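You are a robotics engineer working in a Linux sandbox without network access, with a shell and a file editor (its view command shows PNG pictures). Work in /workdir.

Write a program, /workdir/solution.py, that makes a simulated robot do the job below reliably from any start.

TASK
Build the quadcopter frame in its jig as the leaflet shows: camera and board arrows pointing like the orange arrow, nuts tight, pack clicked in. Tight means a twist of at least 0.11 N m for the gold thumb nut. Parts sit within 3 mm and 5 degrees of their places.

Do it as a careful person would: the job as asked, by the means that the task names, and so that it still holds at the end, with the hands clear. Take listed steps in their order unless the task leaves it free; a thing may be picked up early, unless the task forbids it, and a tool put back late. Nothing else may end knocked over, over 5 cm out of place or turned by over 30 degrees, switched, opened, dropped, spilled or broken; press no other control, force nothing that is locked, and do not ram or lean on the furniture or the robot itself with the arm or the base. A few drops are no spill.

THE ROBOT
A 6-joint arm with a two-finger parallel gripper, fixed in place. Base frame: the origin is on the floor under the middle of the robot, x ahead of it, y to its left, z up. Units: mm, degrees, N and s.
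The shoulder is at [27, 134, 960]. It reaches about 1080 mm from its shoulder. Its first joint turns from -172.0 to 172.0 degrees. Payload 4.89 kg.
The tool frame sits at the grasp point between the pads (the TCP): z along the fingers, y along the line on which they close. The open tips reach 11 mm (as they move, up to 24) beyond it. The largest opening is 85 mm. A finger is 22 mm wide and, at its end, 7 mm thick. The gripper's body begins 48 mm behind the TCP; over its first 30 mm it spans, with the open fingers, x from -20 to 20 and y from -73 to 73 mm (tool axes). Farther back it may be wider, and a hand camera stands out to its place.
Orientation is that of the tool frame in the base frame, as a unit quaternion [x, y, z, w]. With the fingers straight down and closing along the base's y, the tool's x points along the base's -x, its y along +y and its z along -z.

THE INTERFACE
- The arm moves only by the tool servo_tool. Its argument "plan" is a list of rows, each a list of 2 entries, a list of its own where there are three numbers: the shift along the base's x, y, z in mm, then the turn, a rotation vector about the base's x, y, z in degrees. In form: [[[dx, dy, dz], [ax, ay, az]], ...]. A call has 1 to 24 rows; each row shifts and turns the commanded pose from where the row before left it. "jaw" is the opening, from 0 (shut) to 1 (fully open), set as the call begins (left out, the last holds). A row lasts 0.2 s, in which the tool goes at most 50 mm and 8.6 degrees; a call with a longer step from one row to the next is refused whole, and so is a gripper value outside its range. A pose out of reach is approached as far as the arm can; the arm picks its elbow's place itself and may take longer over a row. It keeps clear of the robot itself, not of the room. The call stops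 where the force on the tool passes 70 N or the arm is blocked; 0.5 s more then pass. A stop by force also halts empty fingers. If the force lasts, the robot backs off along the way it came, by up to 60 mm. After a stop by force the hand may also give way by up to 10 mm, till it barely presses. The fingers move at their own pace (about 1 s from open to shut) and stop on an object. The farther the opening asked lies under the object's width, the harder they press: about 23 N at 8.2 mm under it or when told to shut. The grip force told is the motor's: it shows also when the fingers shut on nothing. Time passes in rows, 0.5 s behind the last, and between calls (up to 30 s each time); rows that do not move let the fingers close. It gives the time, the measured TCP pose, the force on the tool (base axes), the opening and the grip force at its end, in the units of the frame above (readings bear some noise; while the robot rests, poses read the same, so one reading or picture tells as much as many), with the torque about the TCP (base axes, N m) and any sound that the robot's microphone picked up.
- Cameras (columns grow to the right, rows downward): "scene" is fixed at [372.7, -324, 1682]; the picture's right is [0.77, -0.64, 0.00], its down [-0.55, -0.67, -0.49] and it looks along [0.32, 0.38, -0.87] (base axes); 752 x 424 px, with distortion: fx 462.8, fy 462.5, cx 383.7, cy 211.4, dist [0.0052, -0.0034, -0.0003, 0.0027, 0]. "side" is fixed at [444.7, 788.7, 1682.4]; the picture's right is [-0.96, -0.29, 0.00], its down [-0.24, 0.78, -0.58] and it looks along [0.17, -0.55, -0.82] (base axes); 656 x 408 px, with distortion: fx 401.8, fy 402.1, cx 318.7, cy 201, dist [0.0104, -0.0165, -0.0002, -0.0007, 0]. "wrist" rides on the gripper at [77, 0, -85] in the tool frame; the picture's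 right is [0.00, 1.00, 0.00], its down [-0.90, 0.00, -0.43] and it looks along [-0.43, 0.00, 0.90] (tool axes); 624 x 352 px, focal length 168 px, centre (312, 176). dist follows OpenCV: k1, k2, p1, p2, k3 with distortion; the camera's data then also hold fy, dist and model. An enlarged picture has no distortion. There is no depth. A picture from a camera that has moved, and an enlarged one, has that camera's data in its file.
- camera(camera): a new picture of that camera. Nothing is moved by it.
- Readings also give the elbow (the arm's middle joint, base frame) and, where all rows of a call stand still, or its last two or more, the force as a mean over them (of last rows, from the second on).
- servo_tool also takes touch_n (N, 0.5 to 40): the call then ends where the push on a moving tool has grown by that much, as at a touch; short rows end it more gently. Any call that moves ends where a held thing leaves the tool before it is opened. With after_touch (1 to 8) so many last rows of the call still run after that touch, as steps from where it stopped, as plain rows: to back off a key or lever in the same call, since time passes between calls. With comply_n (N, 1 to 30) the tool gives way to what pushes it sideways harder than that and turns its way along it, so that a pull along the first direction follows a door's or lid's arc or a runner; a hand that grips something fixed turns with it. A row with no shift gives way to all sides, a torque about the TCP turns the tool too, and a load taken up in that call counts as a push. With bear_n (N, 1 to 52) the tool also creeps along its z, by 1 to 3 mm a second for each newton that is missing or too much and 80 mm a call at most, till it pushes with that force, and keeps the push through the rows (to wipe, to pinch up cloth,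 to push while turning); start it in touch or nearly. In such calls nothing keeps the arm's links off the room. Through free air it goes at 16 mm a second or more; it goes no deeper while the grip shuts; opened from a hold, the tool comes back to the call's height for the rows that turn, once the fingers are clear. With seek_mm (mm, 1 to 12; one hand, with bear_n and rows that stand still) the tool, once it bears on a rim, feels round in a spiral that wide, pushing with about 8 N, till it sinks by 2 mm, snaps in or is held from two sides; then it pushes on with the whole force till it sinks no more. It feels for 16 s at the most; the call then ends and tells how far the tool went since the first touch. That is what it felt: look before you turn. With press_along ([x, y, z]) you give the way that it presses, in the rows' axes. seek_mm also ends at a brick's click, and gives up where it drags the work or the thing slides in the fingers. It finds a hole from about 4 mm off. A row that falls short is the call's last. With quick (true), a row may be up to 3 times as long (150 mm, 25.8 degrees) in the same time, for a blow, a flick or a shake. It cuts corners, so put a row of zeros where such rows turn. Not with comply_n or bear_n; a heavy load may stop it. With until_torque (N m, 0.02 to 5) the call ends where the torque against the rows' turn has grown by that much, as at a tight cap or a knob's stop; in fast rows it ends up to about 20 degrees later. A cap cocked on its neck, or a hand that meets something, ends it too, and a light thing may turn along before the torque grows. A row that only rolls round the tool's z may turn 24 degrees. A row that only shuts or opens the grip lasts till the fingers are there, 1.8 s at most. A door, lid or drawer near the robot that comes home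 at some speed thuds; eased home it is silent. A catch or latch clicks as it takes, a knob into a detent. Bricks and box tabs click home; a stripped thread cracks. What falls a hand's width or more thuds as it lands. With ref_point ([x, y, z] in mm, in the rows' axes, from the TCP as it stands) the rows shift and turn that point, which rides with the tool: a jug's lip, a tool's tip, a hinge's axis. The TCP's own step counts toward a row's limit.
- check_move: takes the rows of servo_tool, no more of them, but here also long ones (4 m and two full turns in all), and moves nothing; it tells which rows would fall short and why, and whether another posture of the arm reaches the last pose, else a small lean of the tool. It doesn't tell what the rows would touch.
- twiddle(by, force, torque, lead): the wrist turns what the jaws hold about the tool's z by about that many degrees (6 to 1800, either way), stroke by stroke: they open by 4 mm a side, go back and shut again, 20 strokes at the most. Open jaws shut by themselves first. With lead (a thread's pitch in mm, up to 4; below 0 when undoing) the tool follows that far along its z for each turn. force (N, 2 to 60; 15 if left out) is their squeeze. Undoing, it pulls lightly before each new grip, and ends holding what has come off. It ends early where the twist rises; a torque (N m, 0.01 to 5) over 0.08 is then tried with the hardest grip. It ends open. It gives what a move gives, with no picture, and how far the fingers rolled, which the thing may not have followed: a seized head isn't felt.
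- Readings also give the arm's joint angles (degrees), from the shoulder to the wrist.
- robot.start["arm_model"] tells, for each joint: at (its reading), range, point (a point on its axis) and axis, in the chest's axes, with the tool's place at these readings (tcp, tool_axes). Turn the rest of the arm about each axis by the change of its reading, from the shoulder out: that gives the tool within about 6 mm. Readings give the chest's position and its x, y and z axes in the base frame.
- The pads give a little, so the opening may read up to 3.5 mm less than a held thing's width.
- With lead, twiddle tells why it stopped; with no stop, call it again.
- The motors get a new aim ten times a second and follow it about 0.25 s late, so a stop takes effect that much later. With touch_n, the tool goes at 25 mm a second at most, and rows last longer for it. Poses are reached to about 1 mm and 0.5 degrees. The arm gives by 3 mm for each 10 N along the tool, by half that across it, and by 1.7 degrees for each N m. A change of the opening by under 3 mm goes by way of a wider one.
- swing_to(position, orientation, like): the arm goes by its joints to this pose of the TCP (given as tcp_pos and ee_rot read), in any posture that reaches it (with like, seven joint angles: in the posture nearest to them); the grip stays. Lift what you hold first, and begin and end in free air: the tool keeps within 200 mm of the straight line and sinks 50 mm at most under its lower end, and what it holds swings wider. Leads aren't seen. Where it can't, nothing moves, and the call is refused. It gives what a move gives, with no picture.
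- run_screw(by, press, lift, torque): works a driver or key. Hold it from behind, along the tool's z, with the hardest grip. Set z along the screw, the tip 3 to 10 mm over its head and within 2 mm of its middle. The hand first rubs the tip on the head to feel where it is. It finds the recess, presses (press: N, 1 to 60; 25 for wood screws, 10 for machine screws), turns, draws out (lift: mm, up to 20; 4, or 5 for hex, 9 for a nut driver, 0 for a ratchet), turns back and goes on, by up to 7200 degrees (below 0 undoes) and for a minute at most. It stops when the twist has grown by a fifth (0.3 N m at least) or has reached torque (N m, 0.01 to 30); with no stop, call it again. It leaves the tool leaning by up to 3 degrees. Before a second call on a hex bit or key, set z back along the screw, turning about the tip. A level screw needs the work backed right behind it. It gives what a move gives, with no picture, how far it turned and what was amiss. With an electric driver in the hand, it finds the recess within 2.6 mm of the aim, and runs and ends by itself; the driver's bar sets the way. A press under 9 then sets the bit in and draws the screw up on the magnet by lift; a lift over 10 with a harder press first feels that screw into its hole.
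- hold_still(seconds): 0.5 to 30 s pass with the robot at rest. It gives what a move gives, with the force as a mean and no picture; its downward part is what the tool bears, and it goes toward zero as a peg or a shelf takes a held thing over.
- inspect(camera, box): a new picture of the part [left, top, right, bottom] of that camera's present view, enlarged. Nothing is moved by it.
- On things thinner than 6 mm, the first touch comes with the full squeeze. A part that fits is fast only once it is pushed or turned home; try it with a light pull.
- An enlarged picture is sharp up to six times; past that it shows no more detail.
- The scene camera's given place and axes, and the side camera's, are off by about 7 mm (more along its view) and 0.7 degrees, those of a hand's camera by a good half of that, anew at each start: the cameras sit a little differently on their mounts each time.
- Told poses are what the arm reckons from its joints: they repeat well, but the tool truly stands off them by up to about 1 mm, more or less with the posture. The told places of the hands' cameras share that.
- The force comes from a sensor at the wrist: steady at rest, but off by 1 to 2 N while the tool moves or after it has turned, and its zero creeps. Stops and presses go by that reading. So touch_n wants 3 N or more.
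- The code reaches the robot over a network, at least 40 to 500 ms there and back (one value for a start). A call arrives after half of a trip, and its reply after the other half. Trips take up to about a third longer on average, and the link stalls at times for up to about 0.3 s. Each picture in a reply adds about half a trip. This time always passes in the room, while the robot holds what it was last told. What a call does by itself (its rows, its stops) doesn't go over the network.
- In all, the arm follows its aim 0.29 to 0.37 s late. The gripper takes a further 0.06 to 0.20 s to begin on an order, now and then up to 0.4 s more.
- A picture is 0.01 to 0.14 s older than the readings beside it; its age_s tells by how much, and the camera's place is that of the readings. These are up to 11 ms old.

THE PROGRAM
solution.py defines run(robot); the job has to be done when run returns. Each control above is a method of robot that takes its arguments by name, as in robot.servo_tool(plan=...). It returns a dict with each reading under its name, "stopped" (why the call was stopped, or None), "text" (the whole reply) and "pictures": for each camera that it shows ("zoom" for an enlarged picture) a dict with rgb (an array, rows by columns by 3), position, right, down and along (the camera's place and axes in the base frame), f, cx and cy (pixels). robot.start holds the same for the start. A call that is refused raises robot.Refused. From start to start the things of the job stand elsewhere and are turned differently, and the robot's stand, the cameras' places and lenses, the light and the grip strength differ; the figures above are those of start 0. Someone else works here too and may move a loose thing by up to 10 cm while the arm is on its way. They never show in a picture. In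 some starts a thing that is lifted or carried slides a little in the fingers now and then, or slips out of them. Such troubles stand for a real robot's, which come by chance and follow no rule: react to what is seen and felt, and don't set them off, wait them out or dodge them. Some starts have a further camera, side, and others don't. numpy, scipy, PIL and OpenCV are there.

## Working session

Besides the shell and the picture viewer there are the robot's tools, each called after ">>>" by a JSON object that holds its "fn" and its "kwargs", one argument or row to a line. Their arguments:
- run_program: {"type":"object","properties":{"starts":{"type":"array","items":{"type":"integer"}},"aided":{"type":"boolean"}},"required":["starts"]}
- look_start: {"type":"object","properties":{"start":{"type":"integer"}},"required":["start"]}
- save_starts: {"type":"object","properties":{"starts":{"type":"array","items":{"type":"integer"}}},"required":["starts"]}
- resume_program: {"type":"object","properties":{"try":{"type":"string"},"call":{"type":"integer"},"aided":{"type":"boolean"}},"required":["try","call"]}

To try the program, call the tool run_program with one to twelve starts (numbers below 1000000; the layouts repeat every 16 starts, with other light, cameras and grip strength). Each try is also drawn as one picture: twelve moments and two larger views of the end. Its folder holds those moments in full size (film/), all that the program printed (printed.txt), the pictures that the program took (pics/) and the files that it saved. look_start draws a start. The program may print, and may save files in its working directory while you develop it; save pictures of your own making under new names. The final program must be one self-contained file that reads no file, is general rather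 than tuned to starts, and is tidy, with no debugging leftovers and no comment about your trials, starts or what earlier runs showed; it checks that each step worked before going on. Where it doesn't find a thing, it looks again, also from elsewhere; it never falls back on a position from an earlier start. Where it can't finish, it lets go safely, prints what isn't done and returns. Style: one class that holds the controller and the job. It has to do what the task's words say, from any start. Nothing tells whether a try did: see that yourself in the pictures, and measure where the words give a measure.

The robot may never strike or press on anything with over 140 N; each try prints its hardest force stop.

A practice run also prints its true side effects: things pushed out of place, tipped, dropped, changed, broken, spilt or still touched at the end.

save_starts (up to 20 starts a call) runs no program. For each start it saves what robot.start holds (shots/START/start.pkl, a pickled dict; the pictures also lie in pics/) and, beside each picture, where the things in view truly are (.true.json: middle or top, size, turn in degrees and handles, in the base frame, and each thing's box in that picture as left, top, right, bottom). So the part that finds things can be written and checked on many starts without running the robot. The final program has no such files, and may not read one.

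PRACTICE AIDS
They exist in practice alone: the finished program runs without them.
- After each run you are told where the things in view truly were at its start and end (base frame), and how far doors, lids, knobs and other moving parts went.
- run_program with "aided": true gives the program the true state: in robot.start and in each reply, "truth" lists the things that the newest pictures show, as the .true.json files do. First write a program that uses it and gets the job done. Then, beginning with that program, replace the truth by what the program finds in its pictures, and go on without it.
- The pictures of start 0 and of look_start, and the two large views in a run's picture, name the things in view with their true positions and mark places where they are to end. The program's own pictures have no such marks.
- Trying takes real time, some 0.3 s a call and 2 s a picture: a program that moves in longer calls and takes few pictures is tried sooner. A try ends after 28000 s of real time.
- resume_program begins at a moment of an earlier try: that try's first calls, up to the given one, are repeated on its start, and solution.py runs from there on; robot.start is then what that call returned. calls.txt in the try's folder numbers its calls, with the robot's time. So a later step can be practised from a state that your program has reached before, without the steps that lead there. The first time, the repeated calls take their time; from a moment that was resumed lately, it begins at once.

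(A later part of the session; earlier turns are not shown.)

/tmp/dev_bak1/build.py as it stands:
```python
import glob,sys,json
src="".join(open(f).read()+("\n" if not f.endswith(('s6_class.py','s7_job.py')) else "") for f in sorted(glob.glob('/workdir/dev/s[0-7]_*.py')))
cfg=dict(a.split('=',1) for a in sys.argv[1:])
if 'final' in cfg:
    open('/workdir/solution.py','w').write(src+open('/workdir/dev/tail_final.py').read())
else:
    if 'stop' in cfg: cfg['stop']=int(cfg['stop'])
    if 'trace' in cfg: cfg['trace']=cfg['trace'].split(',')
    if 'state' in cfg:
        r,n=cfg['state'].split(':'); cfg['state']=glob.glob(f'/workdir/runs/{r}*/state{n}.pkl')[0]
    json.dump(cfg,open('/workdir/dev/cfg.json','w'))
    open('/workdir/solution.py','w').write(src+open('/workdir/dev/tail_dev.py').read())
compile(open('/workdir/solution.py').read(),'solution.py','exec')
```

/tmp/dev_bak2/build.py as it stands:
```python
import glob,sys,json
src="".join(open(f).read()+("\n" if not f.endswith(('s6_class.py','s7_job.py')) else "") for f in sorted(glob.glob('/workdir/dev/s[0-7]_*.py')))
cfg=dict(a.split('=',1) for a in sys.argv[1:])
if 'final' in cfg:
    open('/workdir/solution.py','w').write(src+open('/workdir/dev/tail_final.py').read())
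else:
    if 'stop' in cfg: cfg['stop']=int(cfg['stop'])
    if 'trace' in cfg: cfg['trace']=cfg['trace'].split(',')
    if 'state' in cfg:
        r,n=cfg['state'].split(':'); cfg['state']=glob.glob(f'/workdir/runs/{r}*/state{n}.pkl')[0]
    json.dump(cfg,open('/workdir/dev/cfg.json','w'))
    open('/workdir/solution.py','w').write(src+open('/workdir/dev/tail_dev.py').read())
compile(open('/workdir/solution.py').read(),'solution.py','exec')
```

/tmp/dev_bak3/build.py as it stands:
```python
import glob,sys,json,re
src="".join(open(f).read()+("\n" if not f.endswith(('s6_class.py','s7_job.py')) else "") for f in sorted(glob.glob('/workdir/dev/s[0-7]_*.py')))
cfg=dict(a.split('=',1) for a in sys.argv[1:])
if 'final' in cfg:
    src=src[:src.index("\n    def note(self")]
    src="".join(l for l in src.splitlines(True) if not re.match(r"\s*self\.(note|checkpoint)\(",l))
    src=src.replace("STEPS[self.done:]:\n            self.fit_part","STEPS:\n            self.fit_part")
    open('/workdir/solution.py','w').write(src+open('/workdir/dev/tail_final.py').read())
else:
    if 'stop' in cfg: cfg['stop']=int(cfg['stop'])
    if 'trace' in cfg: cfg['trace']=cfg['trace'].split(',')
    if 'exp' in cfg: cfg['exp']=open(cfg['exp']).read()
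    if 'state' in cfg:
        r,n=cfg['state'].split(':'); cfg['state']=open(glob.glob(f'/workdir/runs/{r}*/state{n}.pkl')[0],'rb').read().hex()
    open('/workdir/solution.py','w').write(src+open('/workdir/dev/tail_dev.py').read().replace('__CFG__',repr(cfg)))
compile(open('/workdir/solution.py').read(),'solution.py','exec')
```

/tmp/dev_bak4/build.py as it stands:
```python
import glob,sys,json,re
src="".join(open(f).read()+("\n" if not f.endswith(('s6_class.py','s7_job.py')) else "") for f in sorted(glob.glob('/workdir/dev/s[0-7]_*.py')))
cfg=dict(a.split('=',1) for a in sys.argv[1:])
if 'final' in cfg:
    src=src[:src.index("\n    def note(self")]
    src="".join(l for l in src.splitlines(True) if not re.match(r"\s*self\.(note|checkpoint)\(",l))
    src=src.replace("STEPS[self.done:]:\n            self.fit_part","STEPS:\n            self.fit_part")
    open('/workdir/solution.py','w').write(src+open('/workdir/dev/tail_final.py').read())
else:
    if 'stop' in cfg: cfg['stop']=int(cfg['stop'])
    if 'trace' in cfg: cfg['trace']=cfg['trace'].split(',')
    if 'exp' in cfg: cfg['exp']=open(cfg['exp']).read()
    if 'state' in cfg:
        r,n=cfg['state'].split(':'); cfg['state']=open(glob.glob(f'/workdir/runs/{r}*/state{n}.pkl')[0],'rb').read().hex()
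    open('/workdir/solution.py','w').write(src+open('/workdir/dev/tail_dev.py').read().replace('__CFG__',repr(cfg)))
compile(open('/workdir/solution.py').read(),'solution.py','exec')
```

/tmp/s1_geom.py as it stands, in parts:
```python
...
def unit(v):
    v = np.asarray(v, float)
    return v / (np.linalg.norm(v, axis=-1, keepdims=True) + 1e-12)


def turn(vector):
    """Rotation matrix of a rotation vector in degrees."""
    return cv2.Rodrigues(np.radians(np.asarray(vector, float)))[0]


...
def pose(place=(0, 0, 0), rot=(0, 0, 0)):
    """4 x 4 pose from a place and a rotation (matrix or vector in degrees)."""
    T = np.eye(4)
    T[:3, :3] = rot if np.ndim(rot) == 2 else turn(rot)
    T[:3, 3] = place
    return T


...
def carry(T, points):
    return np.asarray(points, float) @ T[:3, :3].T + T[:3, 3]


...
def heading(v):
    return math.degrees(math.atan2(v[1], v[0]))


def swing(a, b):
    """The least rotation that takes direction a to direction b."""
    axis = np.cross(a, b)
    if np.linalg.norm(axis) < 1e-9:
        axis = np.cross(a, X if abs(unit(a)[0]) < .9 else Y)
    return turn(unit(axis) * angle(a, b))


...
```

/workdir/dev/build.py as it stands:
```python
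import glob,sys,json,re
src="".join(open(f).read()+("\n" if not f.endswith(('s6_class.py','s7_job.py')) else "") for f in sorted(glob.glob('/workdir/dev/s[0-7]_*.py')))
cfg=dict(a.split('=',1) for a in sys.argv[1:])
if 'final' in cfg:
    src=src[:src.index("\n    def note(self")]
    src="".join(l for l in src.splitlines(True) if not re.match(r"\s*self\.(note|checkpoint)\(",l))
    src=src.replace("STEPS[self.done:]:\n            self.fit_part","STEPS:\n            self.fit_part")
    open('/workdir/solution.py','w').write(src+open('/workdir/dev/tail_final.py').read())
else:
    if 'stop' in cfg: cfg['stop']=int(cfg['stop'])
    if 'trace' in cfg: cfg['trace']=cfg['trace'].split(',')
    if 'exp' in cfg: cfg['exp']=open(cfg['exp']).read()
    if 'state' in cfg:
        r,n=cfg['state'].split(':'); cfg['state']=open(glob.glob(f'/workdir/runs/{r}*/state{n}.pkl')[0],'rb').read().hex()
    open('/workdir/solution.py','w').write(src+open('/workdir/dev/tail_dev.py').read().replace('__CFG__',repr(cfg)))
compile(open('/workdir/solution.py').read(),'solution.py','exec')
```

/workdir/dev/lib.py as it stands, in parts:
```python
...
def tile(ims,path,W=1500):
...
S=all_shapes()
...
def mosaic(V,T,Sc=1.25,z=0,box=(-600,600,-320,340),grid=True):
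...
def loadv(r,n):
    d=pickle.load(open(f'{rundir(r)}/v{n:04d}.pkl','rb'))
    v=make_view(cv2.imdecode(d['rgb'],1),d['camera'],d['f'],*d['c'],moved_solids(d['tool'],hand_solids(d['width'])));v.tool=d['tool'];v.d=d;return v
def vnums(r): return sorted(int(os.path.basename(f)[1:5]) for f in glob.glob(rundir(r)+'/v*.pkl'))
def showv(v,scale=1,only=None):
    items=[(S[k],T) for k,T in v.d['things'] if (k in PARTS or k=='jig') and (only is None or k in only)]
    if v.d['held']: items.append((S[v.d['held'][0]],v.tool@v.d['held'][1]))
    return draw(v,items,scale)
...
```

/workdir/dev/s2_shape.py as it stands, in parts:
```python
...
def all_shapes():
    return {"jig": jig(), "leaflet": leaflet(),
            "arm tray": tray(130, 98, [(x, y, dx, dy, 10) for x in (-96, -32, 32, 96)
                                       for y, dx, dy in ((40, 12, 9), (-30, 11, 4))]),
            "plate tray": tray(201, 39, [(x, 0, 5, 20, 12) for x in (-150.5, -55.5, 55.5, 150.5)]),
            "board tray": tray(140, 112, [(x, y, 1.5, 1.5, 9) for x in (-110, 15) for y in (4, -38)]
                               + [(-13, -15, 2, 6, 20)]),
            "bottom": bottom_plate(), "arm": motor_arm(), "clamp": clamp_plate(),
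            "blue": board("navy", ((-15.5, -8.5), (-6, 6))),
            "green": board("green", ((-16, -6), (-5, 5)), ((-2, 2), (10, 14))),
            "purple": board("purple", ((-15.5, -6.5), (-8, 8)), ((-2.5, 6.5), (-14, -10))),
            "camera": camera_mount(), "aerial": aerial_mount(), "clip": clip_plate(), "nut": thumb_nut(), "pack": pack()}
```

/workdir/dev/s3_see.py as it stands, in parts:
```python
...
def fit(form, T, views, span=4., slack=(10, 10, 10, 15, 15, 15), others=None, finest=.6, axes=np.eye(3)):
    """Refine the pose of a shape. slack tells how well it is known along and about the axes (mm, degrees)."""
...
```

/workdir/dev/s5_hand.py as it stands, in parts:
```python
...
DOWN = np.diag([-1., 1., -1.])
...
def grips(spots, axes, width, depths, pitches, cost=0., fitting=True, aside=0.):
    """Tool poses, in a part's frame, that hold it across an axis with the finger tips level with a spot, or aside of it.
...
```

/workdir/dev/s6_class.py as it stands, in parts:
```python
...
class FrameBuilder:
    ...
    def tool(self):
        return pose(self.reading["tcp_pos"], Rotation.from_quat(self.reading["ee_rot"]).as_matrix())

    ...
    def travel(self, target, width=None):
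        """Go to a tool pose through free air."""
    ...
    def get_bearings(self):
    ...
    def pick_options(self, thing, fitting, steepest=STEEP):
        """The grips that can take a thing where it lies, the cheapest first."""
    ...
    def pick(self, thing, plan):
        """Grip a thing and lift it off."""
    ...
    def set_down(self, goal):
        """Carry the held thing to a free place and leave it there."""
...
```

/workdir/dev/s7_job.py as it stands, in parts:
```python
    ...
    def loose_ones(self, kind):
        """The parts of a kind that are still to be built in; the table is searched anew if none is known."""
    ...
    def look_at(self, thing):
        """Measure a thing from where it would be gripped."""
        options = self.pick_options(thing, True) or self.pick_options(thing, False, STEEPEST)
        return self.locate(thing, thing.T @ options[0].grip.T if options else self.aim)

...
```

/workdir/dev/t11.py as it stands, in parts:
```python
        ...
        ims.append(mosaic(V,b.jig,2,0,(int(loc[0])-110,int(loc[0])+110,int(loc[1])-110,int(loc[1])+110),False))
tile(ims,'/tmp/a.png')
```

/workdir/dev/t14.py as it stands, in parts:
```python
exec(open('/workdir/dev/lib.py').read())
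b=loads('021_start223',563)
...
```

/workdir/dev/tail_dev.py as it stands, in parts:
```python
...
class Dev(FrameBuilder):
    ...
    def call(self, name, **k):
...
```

```bash
cd /workdir/dev; cat > lg.py <<'E'
import sys,re,glob
r,a,b=sys.argv[1],int(sys.argv[2]),int(sys.argv[3])
for l in open(glob.glob(f'/workdir/runs/{r}*')[0]+'/log.txt'):
    m=re.match(r'\s*(\d+)\s+(\S+)\s+(.*)',l)
    if not m or not a<=int(m[1])<=b: continue
    s=re.sub(r'\s+',' ',m[3]); s=re.sub(r'\[\[[^]]*\] \[[^]]*\]\]','',s) if s.startswith(('examine','best_fit','insert ')) else s
    if s.startswith('best_fit'): s='fit'+s[s.index('->'):]
    if s.startswith(('loose_ones','vote','park ')): continue
    s=re.sub(r'M \[[^]]*\]|mean force: \[[^]]*\]|the commanded pose is now the measured one|servo_tool','',s)
    print(m[1],s[:int(sys.argv[4]) if len(sys.argv)>4 else 190])
E
for a in "026_start256 381 404" "026_start257 316 338" "026_start258 406 420" "026_start260 378 400" "026_start264 107 135" "026_start265 309 330" "026_start266 707 735"; do echo == $a; python lg.py $a 150 | head -9; done; for s in 256 257 258 260 264 265 266; do ls ../runs/026_start$s/v*.pkl | tail -4 | tr -d '\n' | sed 's#[./a-z]*026_start[0-9]*/v##g; s/pkl/ /g'; echo; done
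```

```text
== 026_start256 381 404
381 FORCED purple 3 15 [252. -7. 74.]
381 insert  9 -> False
382 put_aside -> None
386 fit-> <fit 0.06 m0.00 seen824 >
386 examine <purple [ 737.5 -102.5 747.8] yaw -90 tilt 0>  -> False <purple [ 737.5 -102.5 747.8] yaw -90 tilt 0>
394 recognised <purple [ 736.1 -198. 750.3] yaw -87 tilt 0>
398 fit-> <fit 0.82 m0.82 seen960 >
398 examine <purple [ 736.1 -198. 750.3] yaw -87 tilt 0>  -> True <purple [ 735.8 -198.1 750.9] yaw -87 tilt 1>
401 *  {'touch_n': 7} z778.50 F [0. 1. 1.3]  w 54.30 | stopped in row 4: TOUCH
== 026_start257 316 338
316 FORCED blue 11 18 [25. 6. 74.]
316 insert  25 -> False
317 put_aside -> None
321 fit-> <fit 0.00 m0.00 seen0 >
321 examine <blue [750.6 -25.1 747.2] yaw -83 tilt 0>  -> False <blue [750.6 -25.1 747.2] yaw -83 tilt 0>
329 recognised <blue [ 758.2 -158.6 748.5] yaw 93 tilt 170>?
333 fit-> <fit 0.72 m0.72 seen422 >
333 examine <blue [ 758.2 -158.6 748.5] yaw 93 tilt 170>  -> True <blue [ 758.9 -158.3 747.9] yaw 93 tilt 170>
337 fit-> <fit 0.71 m0.71 seen426 >
== 026_start258 406 420
406 FORCED green 22 29 [16. 3. 74.]
406 insert  17 -> False
407 put_aside -> None
411 fit-> <fit 0.62 m0.62 seen411 >
415 fit-> <fit 0.67 m0.67 seen469 >
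415 examine <green [748.4 33.2 747.7] yaw -97 tilt 0>  -> True <green [749.8 3.8 768.8] yaw -141 tilt 166>
415 plan_parking <green [749.8 3.8 768.8] yaw -141 tilt 166> 60 -> None
415 plan_parking <green [749.8 3.8 768.8] yaw -141 tilt 166> -> None
419 fit-> <fit 0.66 m0.66 seen469 >
== 026_start260 378 400
378 FORCED green 6 29 [280. 52. 74.]
378 insert  17 -> False
379 put_aside -> None
383 fit-> <fit 0.71 m0.71 seen659 >
387 fit-> <fit 0.65 m0.65 seen996 >
387 examine <green [ 896.3 -181.4 748.2] yaw 137 tilt 1>  -> True <green [ 905.9 -231.2 750.7] yaw 112 tilt 0>
390 *  {'touch_n': 7} z778.10 F [ 0.2 -0.3 1.4]  w 54.40 | stopped in row 5: TOUCH
391 pick <green [ 905.9 -231.2 750.7] yaw 112 tilt 0> <plan w40 at[ 0. 0. 26.] pitch0 d3.5 gap7 c0.2> -> False
395 fit-> <fit 0.80 m0.80 seen937 >
== 026_start264 107 135
107 FORCED bottom 4 12 [-52. -68. 82.]
107 insert  5.50 -> False
108 put_aside -> None
112 fit-> <fit 0.29 m0.29 seen376 >
112 examine <bottom [726.3 101.6 769.6] yaw 90 tilt 3>  -> False <bottom [726.3 101.6 769.6] yaw 90 tilt 3>
120 recognised <bottom [697.2 161.3 769.2] yaw 97 tilt 90>
124 fit-> <fit 0.66 m0.66 seen1645 >
124 examine <bottom [697.2 161.3 769.2] yaw 97 tilt 90>  -> True <bottom [696.7 161.1 768.2] yaw 97 tilt 90>
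124 plan_parking <bottom [696.7 161.1 768.2] yaw 97 tilt 90> 60 -> None
== 026_start265 309 330
309 FORCED green 13 29 [165. 30. 74.]
309 insert  17 -> False
310 put_aside -> None
314 fit-> <fit 0.34 m0.34 seen663 >
314 examine <green [775.6 -65.4 747.3] yaw -169 tilt 0>  -> False <green [775.6 -65.4 747.3] yaw -169 tilt 0>
323 recognised <green [ 789.9 -112.2 756.6] yaw 59 tilt 159>?
327 fit-> <fit 0.65 m0.65 seen448 >
327 examine <green [ 789.9 -112.2 756.6] yaw 59 tilt 159>  -> True <green [ 789.4 -112.5 757.2] yaw 60 tilt 158>
== 026_start266 707 735
707 FORCED nut 7 16 [202. -6. 80.]
707 insert  7 -> False
708 put_aside -> None
712 fit-> <fit 0.04 m0.00 seen251 >
712 examine <nut [ 738.8 -102. 748.7] yaw -104 tilt 0>  -> False <nut [ 738.8 -102. 748.7] yaw -104 tilt 0>
720 recognised <nut [ 752.2 -232.5 752. ] yaw -27 tilt 5>
724 fit-> <fit 0.77 m0.77 seen296 >
724 examine <nut [ 752.2 -232.5 752. ] yaw -27 tilt 5>  -> True <nut [ 752.5 -231.8 752.4] yaw -115 tilt 0>
727 *  {'touch_n': 7} z781.20 F [-0.1 -0.3 1.2]  w 29.90 | stopped in row 5: TOUCH
0476047804840486. 
0375037703790381. 
0457045904610463. 
0473047504810483. 
0346034803500356. 
0385038703890391. 
0786078807940796. 
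```

```bash
cd /workdir/dev; cat > sv2.py <<'E'
exec(open('/workdir/dev/lib.py').read())
ims=[]
for a in sys.argv[1:]:
    r,ns=a.split(':')
    for n in eval('['+ns+']'):
        N=vnums(r); n=N[n] if n<0 else min(N,key=lambda k:abs(k-n))
        v=loadv(r,n);im=cv2.resize(showv(v),None,fx=.64,fy=.64,interpolation=cv2.INTER_AREA);cv2.putText(im,r[-3:]+':'+str(n),(5,15),0,.5,(255,0,255),1);ims.append(im)
tile(ims,'/tmp/a.png',1600)
E
python sv2.py 026_start256:-2,-1 026_start257:-2,-1 026_start258:-2,-1 026_start260:-2,-1 026_start264:110,112 026_start265:-2,-1 026_start266:-2,-1
```

```text
(no output)
```

View /tmp/a.png

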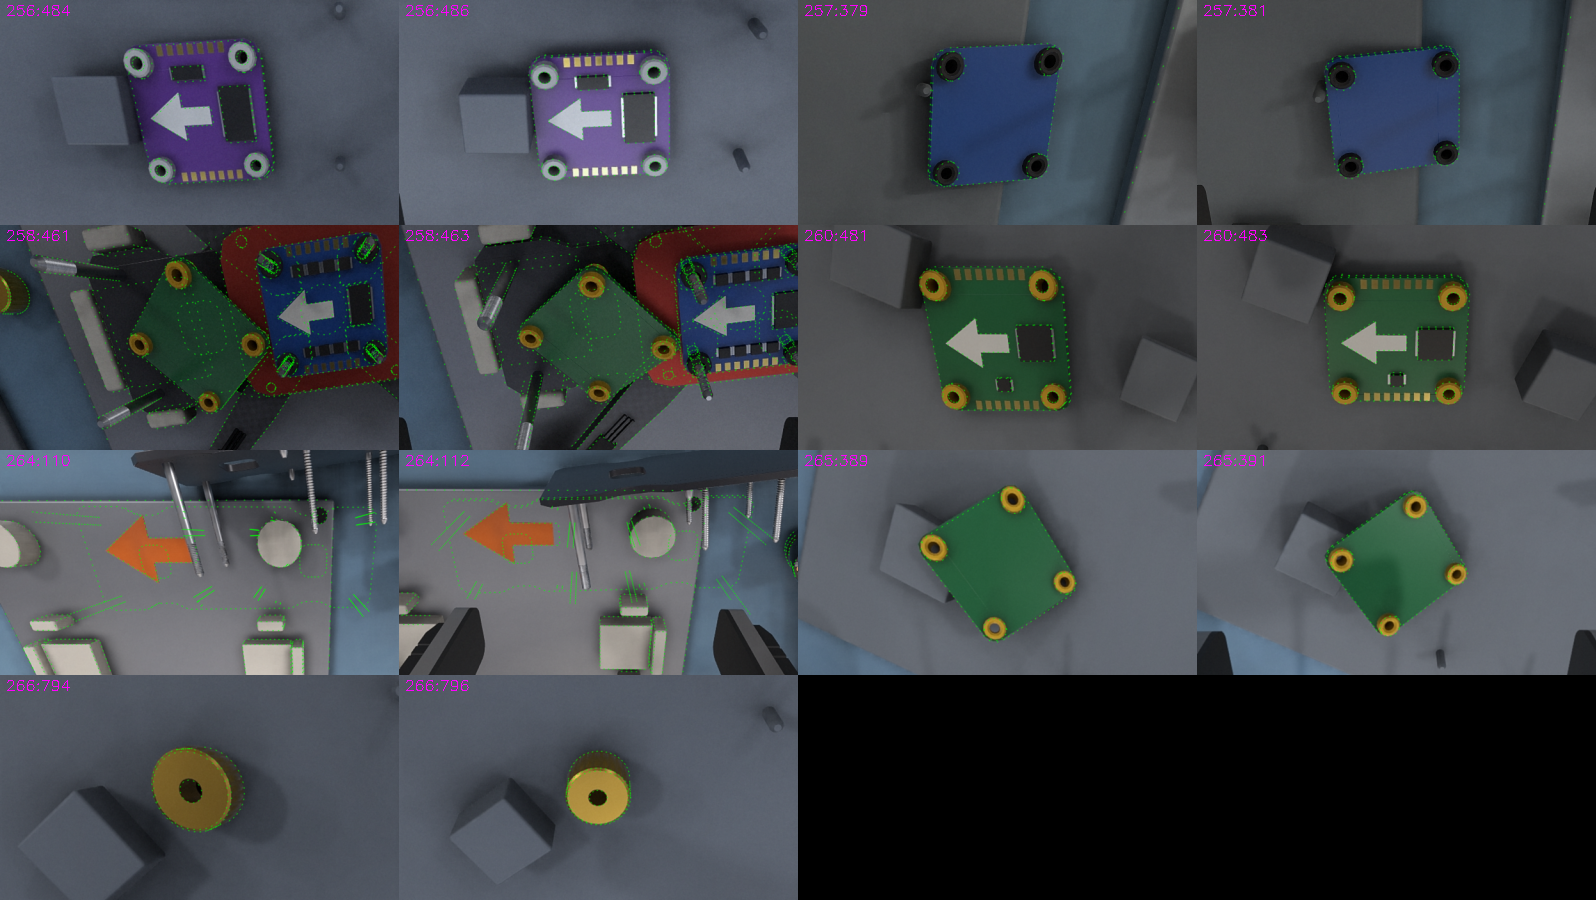

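```bash
cd /workdir/dev
sed -n '/^def rests/,/^def shape/p;/^def tray/,/^def /p;/^def clamp_plate/,/^def /p' s2_shape.py | cut -c1-170; grep -n "sinks=" s2_shape.py | cut -c1-170; cat > /tmp/t4.py <<'E'
exec(open('/workdir/dev/lib.py').read())
r='026_start266'; N=[n for n in vnums(r) if 712<n<=720]; V=[loadv(r,n) for n in N]
T=[T for k,T in V[0].d['things'] if k=='board tray'][0]
ims=[mosaic(V,T,2.2,z,(-150,150,-120,120),0) for z in (9,)]
im=ims[0]
for x in range(-140,141,20):
    cv2.putText(im,str(x),(int((x+150)*2.2)-8,10),0,.3,(255,0,255),1); im[::6,int((x+150)*2.2)]=(255,255,0)
for y in range(-100,101,20):
    cv2.putText(im,str(y),(1,int((120-y)*2.2)),0,.3,(255,0,255),1); im[int((120-y)*2.2),::6]=(255,255,0)
print(N,T[:3,3],heading(T[:3,0])); tile([im],'/tmp/a.png')
E
python /tmp/t4.py
```

```text
def rests(skin):
    """The directions, in a body's own frame, that may point up when it lies on a flat face."""
    k = np.arange(1500) + .5
    z = 1 - k / 750
    ups = np.r_[np.eye(3), -np.eye(3), np.c_[np.sqrt(1 - z * z)[:, None] * np.c_[np.cos(2.4 * k), np.sin(2.4 * k)], z]]
    heights = ((skin.mean(0) - skin[ConvexHull(skin).vertices]) @ ups.T).max(0)
    return ups[heights <= np.where(ups @ ups.T > .975, heights, np.inf).min(1)]


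def shape(pieces, *ways, period=360, slack=(9, 9, 9, 12, 12, 12), sinks=()):
def clamp_plate():
    pieces = [slab(quartered([(32, 19), (29.66, 24.66), (24, 27)]), 0, 3, [quartered([(32, 19), (24, 27)])])]
    for z, facing in ((0, -Z), (3, Z)):
        pieces += [mark(ring(1.9, x, y, 12), z, facing, 2.5) for x, y in STUDS] + [mark(ring(8, n=24), z, facing)]
    return shape(pieces, way("red", lattice((-24, -10, 10, 24), (-20, -8, 8, 20), (3,)), FLAT, (0, 6, 17)), period=180)


def board(tint, *chips):
def tray(x, y, rests):
    """A flat tray with some rests on it, each given by its middle, its half sizes and its height."""
    return shape([slab(corners(x, y), -6, 0, step=6, foot=0)]
                 + [slab(oblong(a - da, a + da, b - db, b + db), 0, h, step=3, foot=0) for a, b, da, db, h in rests],
                 slack=FIXED)


def leaflet():
125:def shape(pieces, *ways, period=360, slack=(9, 9, 9, 12, 12, 12), sinks=()):
249:                 sinks=[ring(3.05, n=24)])
[714, 716, 718, 720] [ 753.51 -171.97  746.72] -83.77661917621442
```

View /tmp/a.png

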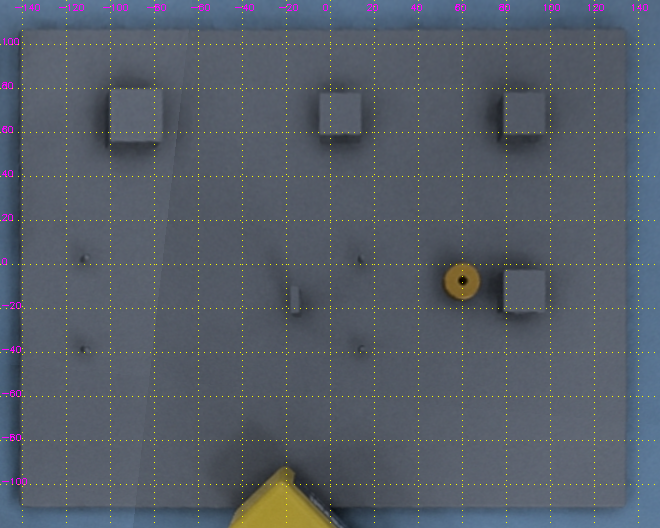

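```bash
cd /workdir/dev; grep -n "^def slab\|^def block\|^def rod\|^def mark\|^def way" -A1 s2_shape.py | cut -c1-190; sed -n '/^def mount_frame/,/^def aerial/p;/^def pack/,/^def /p' s2_shape.py | cut -c1-170; grep -ho "<\(board\|arm\) tray [^>]*>" ../runs/02*/log.txt | awk '{print $1,($(NF-2)<0?"neg":"pos")}' | sort | uniq -c; cat > /tmp/t5.py <<'E'
exec(open('/workdir/dev/lib.py').read())
for r,k,ns in (('026_start257','blue',(379,381)),('026_start258','green',(461,463)),('026_start265','green',(389,391)),('026_start260','green',(481,483)),('026_start256','purple',(484,486))):
    V=[loadv(r,n) for n in ns];T=[T for kk,T in V[0].d['things'] if kk==k][0];f=S[k]
    out=[]
    for flip in (0,180):
        for a in (0,90,180,270):
            T2=T@pose(f.middle)@pose(rot=flip*X)@pose(rot=a*Z)@pose(-f.middle)
            x=fit(f,T2,V,2.5,f.slack); out.append(('U' if x.T[2,2]>0 else 'D')+'%.2f'%x.score)
    print(r,k,out)
E
python /tmp/t5.py
```

```text
44:def mark(outline, z, facing=Z, weight=1., step=2.):
45-    """A printed outline, or the rim of a hole, on a level face."""
--
51:def slab(outline, z0, z1, cores=None, weight=1., step=2., foot=1.):
52-    """An upright prism; cores are convex outlines that fill it, where it isn't convex itself."""
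--
67:def block(xs, ys, zs, radius=0., weight=1., step=2., foot=1.):
68-    """A box with rounded edges."""
--
86:def rod(radius, z0, z1, x=0., y=0., ends=(1., 1.), weight=1., step=2.):
87-    """An upright cylinder; ends weighs its lower and upper rim."""
--
111:def way(tint="dark", spots=(), leans=((0, 0, 0),), lifts=(0,)):
112-    """How a thing may lie: the spots that then show its tint, its turns at rest, its heights over the table."""
def mount_frame():
    pieces = []
    for s in (-1, 1):
        pieces += [rod(5.1, .5, 32.9, 0, s * 21, (.6, 2), step=1.5),
                   block((-5, 5), (s * 9.8, s * 17.3), (3.6, 29.1), 1.7, .6),
                   mark(ring(2.37, 0, s * 21, 12), 33, weight=3), mark(ring(2.37, 0, s * 21, 12), 0, -Z, 3)]
    return pieces


def camera_mount():
    lens = pose((0, 0, 16.6), (0, 90, 0))
    return shape(mount_frame() + [block((-9, 9), (-9.75, 9.75), (7, 25.5), 1.2),
                                  moved(lens, rod(5.4, 9, 16, ends=(0, 0))),
                                  moved(lens, rod(6.9, 16, 21.7, ends=(.5, .5)))],
                 way("orange", TUBES, FLAT + [(0, a, 0) for a in (-90, -35, 45, 70)], (0, 6)))


def aerial_mount():
def pack():
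    label = oblong(-30, 30, 4, 26)
    return shape([block((-36, 36), (-17, 17), (0, 30), 2.5)]
                 + [moved(pose(rot=(90, 0, 0)), mark(label, s * 17.1, s * Z, .7)) for s in (-1, 1)],
                 way("yellow", lattice(range(-30, 31, 12), (-10, 0, 10), (29,)), FLAT, (0, 6)), period=180)


ORANGE_ARROW = lattice(range(-20, 20, 4), (-77, -71), (0,))


def jig():
     31 <arm neg
     30 <board neg
      1 <board pos
026_start257 blue ['D0.69', 'D0.68', 'D0.69', 'D0.68', 'U0.46', 'U0.45', 'U0.46', 'U0.46']
026_start258 green ['D0.70', 'D0.70', 'D0.70', 'D0.70', 'U0.46', 'U0.46', 'U0.46', 'U0.46']
026_start265 green ['D0.66', 'D0.65', 'D0.66', 'D0.65', 'U0.43', 'U0.42', 'U0.43', 'U0.42']
026_start260 green ['U0.79', 'U0.52', 'U0.55', 'U0.51', 'D0.63', 'D0.64', 'D0.63', 'D0.64']
026_start256 purple ['U0.70', 'U0.45', 'U0.50', 'U0.45', 'D0.57', 'D0.57', 'D0.57', 'D0.57']
```

```bash
cd /workdir/dev; cat > /tmp/e2.py <<'E'
b.get_bearings()
cam=b.robot.start['pictures']['scene']
eye=np.array(cam['position']);al=np.array(cam['along'])
for kind in ('clamp','camera','pack','clip','aerial'):
    th=b.loose_ones(kind)[0]
    b.look_at(th)
    o=b.pick_options(th,True) or b.pick_options(th,False)
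    plan=o[0]
    if not b.pick(th,plan): print('nopick',kind); continue
    home=pose((600,-50,1080),DOWN); b.travel(home); J=b.reading['joint angles']
    ok=False
    for d in (520,580,640):
      for spin in range(0,360,45):
        P=eye+al*d+np.array([-40,40,0])
        under=th.in_hand[:3,:3]@-Z
        R=turn(unit(eye-P)*spin)@swing(under,unit(eye-P))
        try:
            b.robot.swing_to(position=P.tolist(),orientation=Rotation.from_matrix(R).as_quat().tolist()); ok=True; break
        except b.robot.Refused as e: pass
      if ok: break
    if ok:
        c=carry(pose(P,R)@th.in_hand,th.form.middle)-eye
        u=cam['cx']+cam['f']*(c@cam['right'])/(c@al);v=cam['cy']+cam['f']*(c@cam['down'])/(c@al)
        p=b.robot.inspect(camera='scene',box=[u-64,v-36,u+64,v+36])['pictures']['zoom']
        cv2.imwrite(f'under_{kind}.png',p['rgb'][:,:,::-1])
        b.call('swing_to',position=[600,-50,1080],orientation=[0,1,0,0],like=list(J)); b.aim=b.tool()
    print(kind,ok)
    b.set_down(th.T)
E
python build.py tight=0 exp=/tmp/e2.py
```

```text
(no output)
```

>>> {"fn": "run_program", "kwargs": {
  "starts": [1]
}}

```text
start 1: the program ran to its end; ended at 303 s after 263 calls; force stops 0; side effects: none; picture: runs/027_start1/film.png
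truly, at the start (base frame, mm): studded bottom plate middle [718.0, 249.0, 779.0], turned -164.0 degrees; motor arm middle [561.0, 171.0, 768.0], turned -50.0 degrees; motor arm middle [745.0, 466.0, 759.0], turned 18.0 degrees; motor arm middle [711.0, 3.0, 765.0], turned -59.0 degrees; motor arm middle [874.0, 319.0, 763.0], turned 121.0 degrees; red clamp plate middle [815.0, -202.0, 759.0], turned -90.0 degrees; blue speed controller middle [815.0, -295.0, 759.0], turned 0.0 degrees; green flight controller middle [815.0, -378.0, 759.0], turned 90.0 degrees; purple video board middle [735.0, -378.0, 759.0], turned -90.0 degrees; orange camera mount middle [662.0, -126.0, 756.0], turned -97.0 degrees; blue aerial mount middle [946.0, -265.0, 749.0], turned 154.0 degrees; clip plate middle [560.0, -168.0, 765.0], turned -98.0 degrees; gold thumb nut middle [860.0, -102.0, 745.0], turned 37.0 degrees; gold thumb nut middle [637.0, -305.0, 751.0], turned -46.0 degrees; gold thumb nut middle [869.0, -24.0, 745.0], turned 65.0 degrees; gold thumb nut middle [557.0, -371.0, 745.0], turned -83.0 degrees
truly, at the end (base frame, mm): studded bottom plate middle [718.0, 249.0, 779.0], turned -164.0 degrees; motor arm middle [561.0, 171.0, 768.0], turned -50.0 degrees; motor arm middle [745.0, 466.0, 759.0], turned 18.0 degrees; motor arm middle [711.0, 3.0, 765.0], turned -59.0 degrees; motor arm middle [874.0, 319.0, 763.0], turned 121.0 degrees; red clamp plate middle [816.0, -204.0, 759.0], turned -90.0 degrees; blue speed controller middle [815.0, -295.0, 759.0], turned 0.0 degrees; green flight controller middle [815.0, -378.0, 759.0], turned 90.0 degrees; purple video board middle [735.0, -378.0, 759.0], turned -90.0 degrees; orange camera mount middle [663.0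, -127.0, 756.0], turned -98.0 degrees; blue aerial mount middle [947.0, -266.0, 749.0], turned 154.0 degrees; clip plate middle [561.0, -169.0, 765.0], turned -98.0 degrees; gold thumb nut middle [860.0, -102.0, 745.0], turned 37.0 degrees; gold thumb nut middle [637.0, -305.0, 751.0], turned -46.0 degrees; gold thumb nut middle [869.0, -24.0, 745.0], turned 65.0 degrees; gold thumb nut middle [557.0, -371.0, 745.0], turned -83.0 degrees
clamp False
camera False
pack False
clip False
aerial True
done 0 calls 164 time 302.8 cpu 28.419967351
```

```bash
cd /workdir/dev; python - <<'E'
import cv2,glob,numpy as np
ims=[cv2.resize(cv2.imread(f),None,fx=.7,fy=.7,interpolation=cv2.INTER_AREA) for f in sorted(glob.glob('/workdir/runs/027*/under_*.png'))]
print(len(ims)); ims+=[0*ims[0]]*(6-len(ims))
cv2.imwrite('/tmp/a.png',np.vstack([np.hstack(ims[:3]),np.hstack(ims[3:])]))
E
```

```text
1
```

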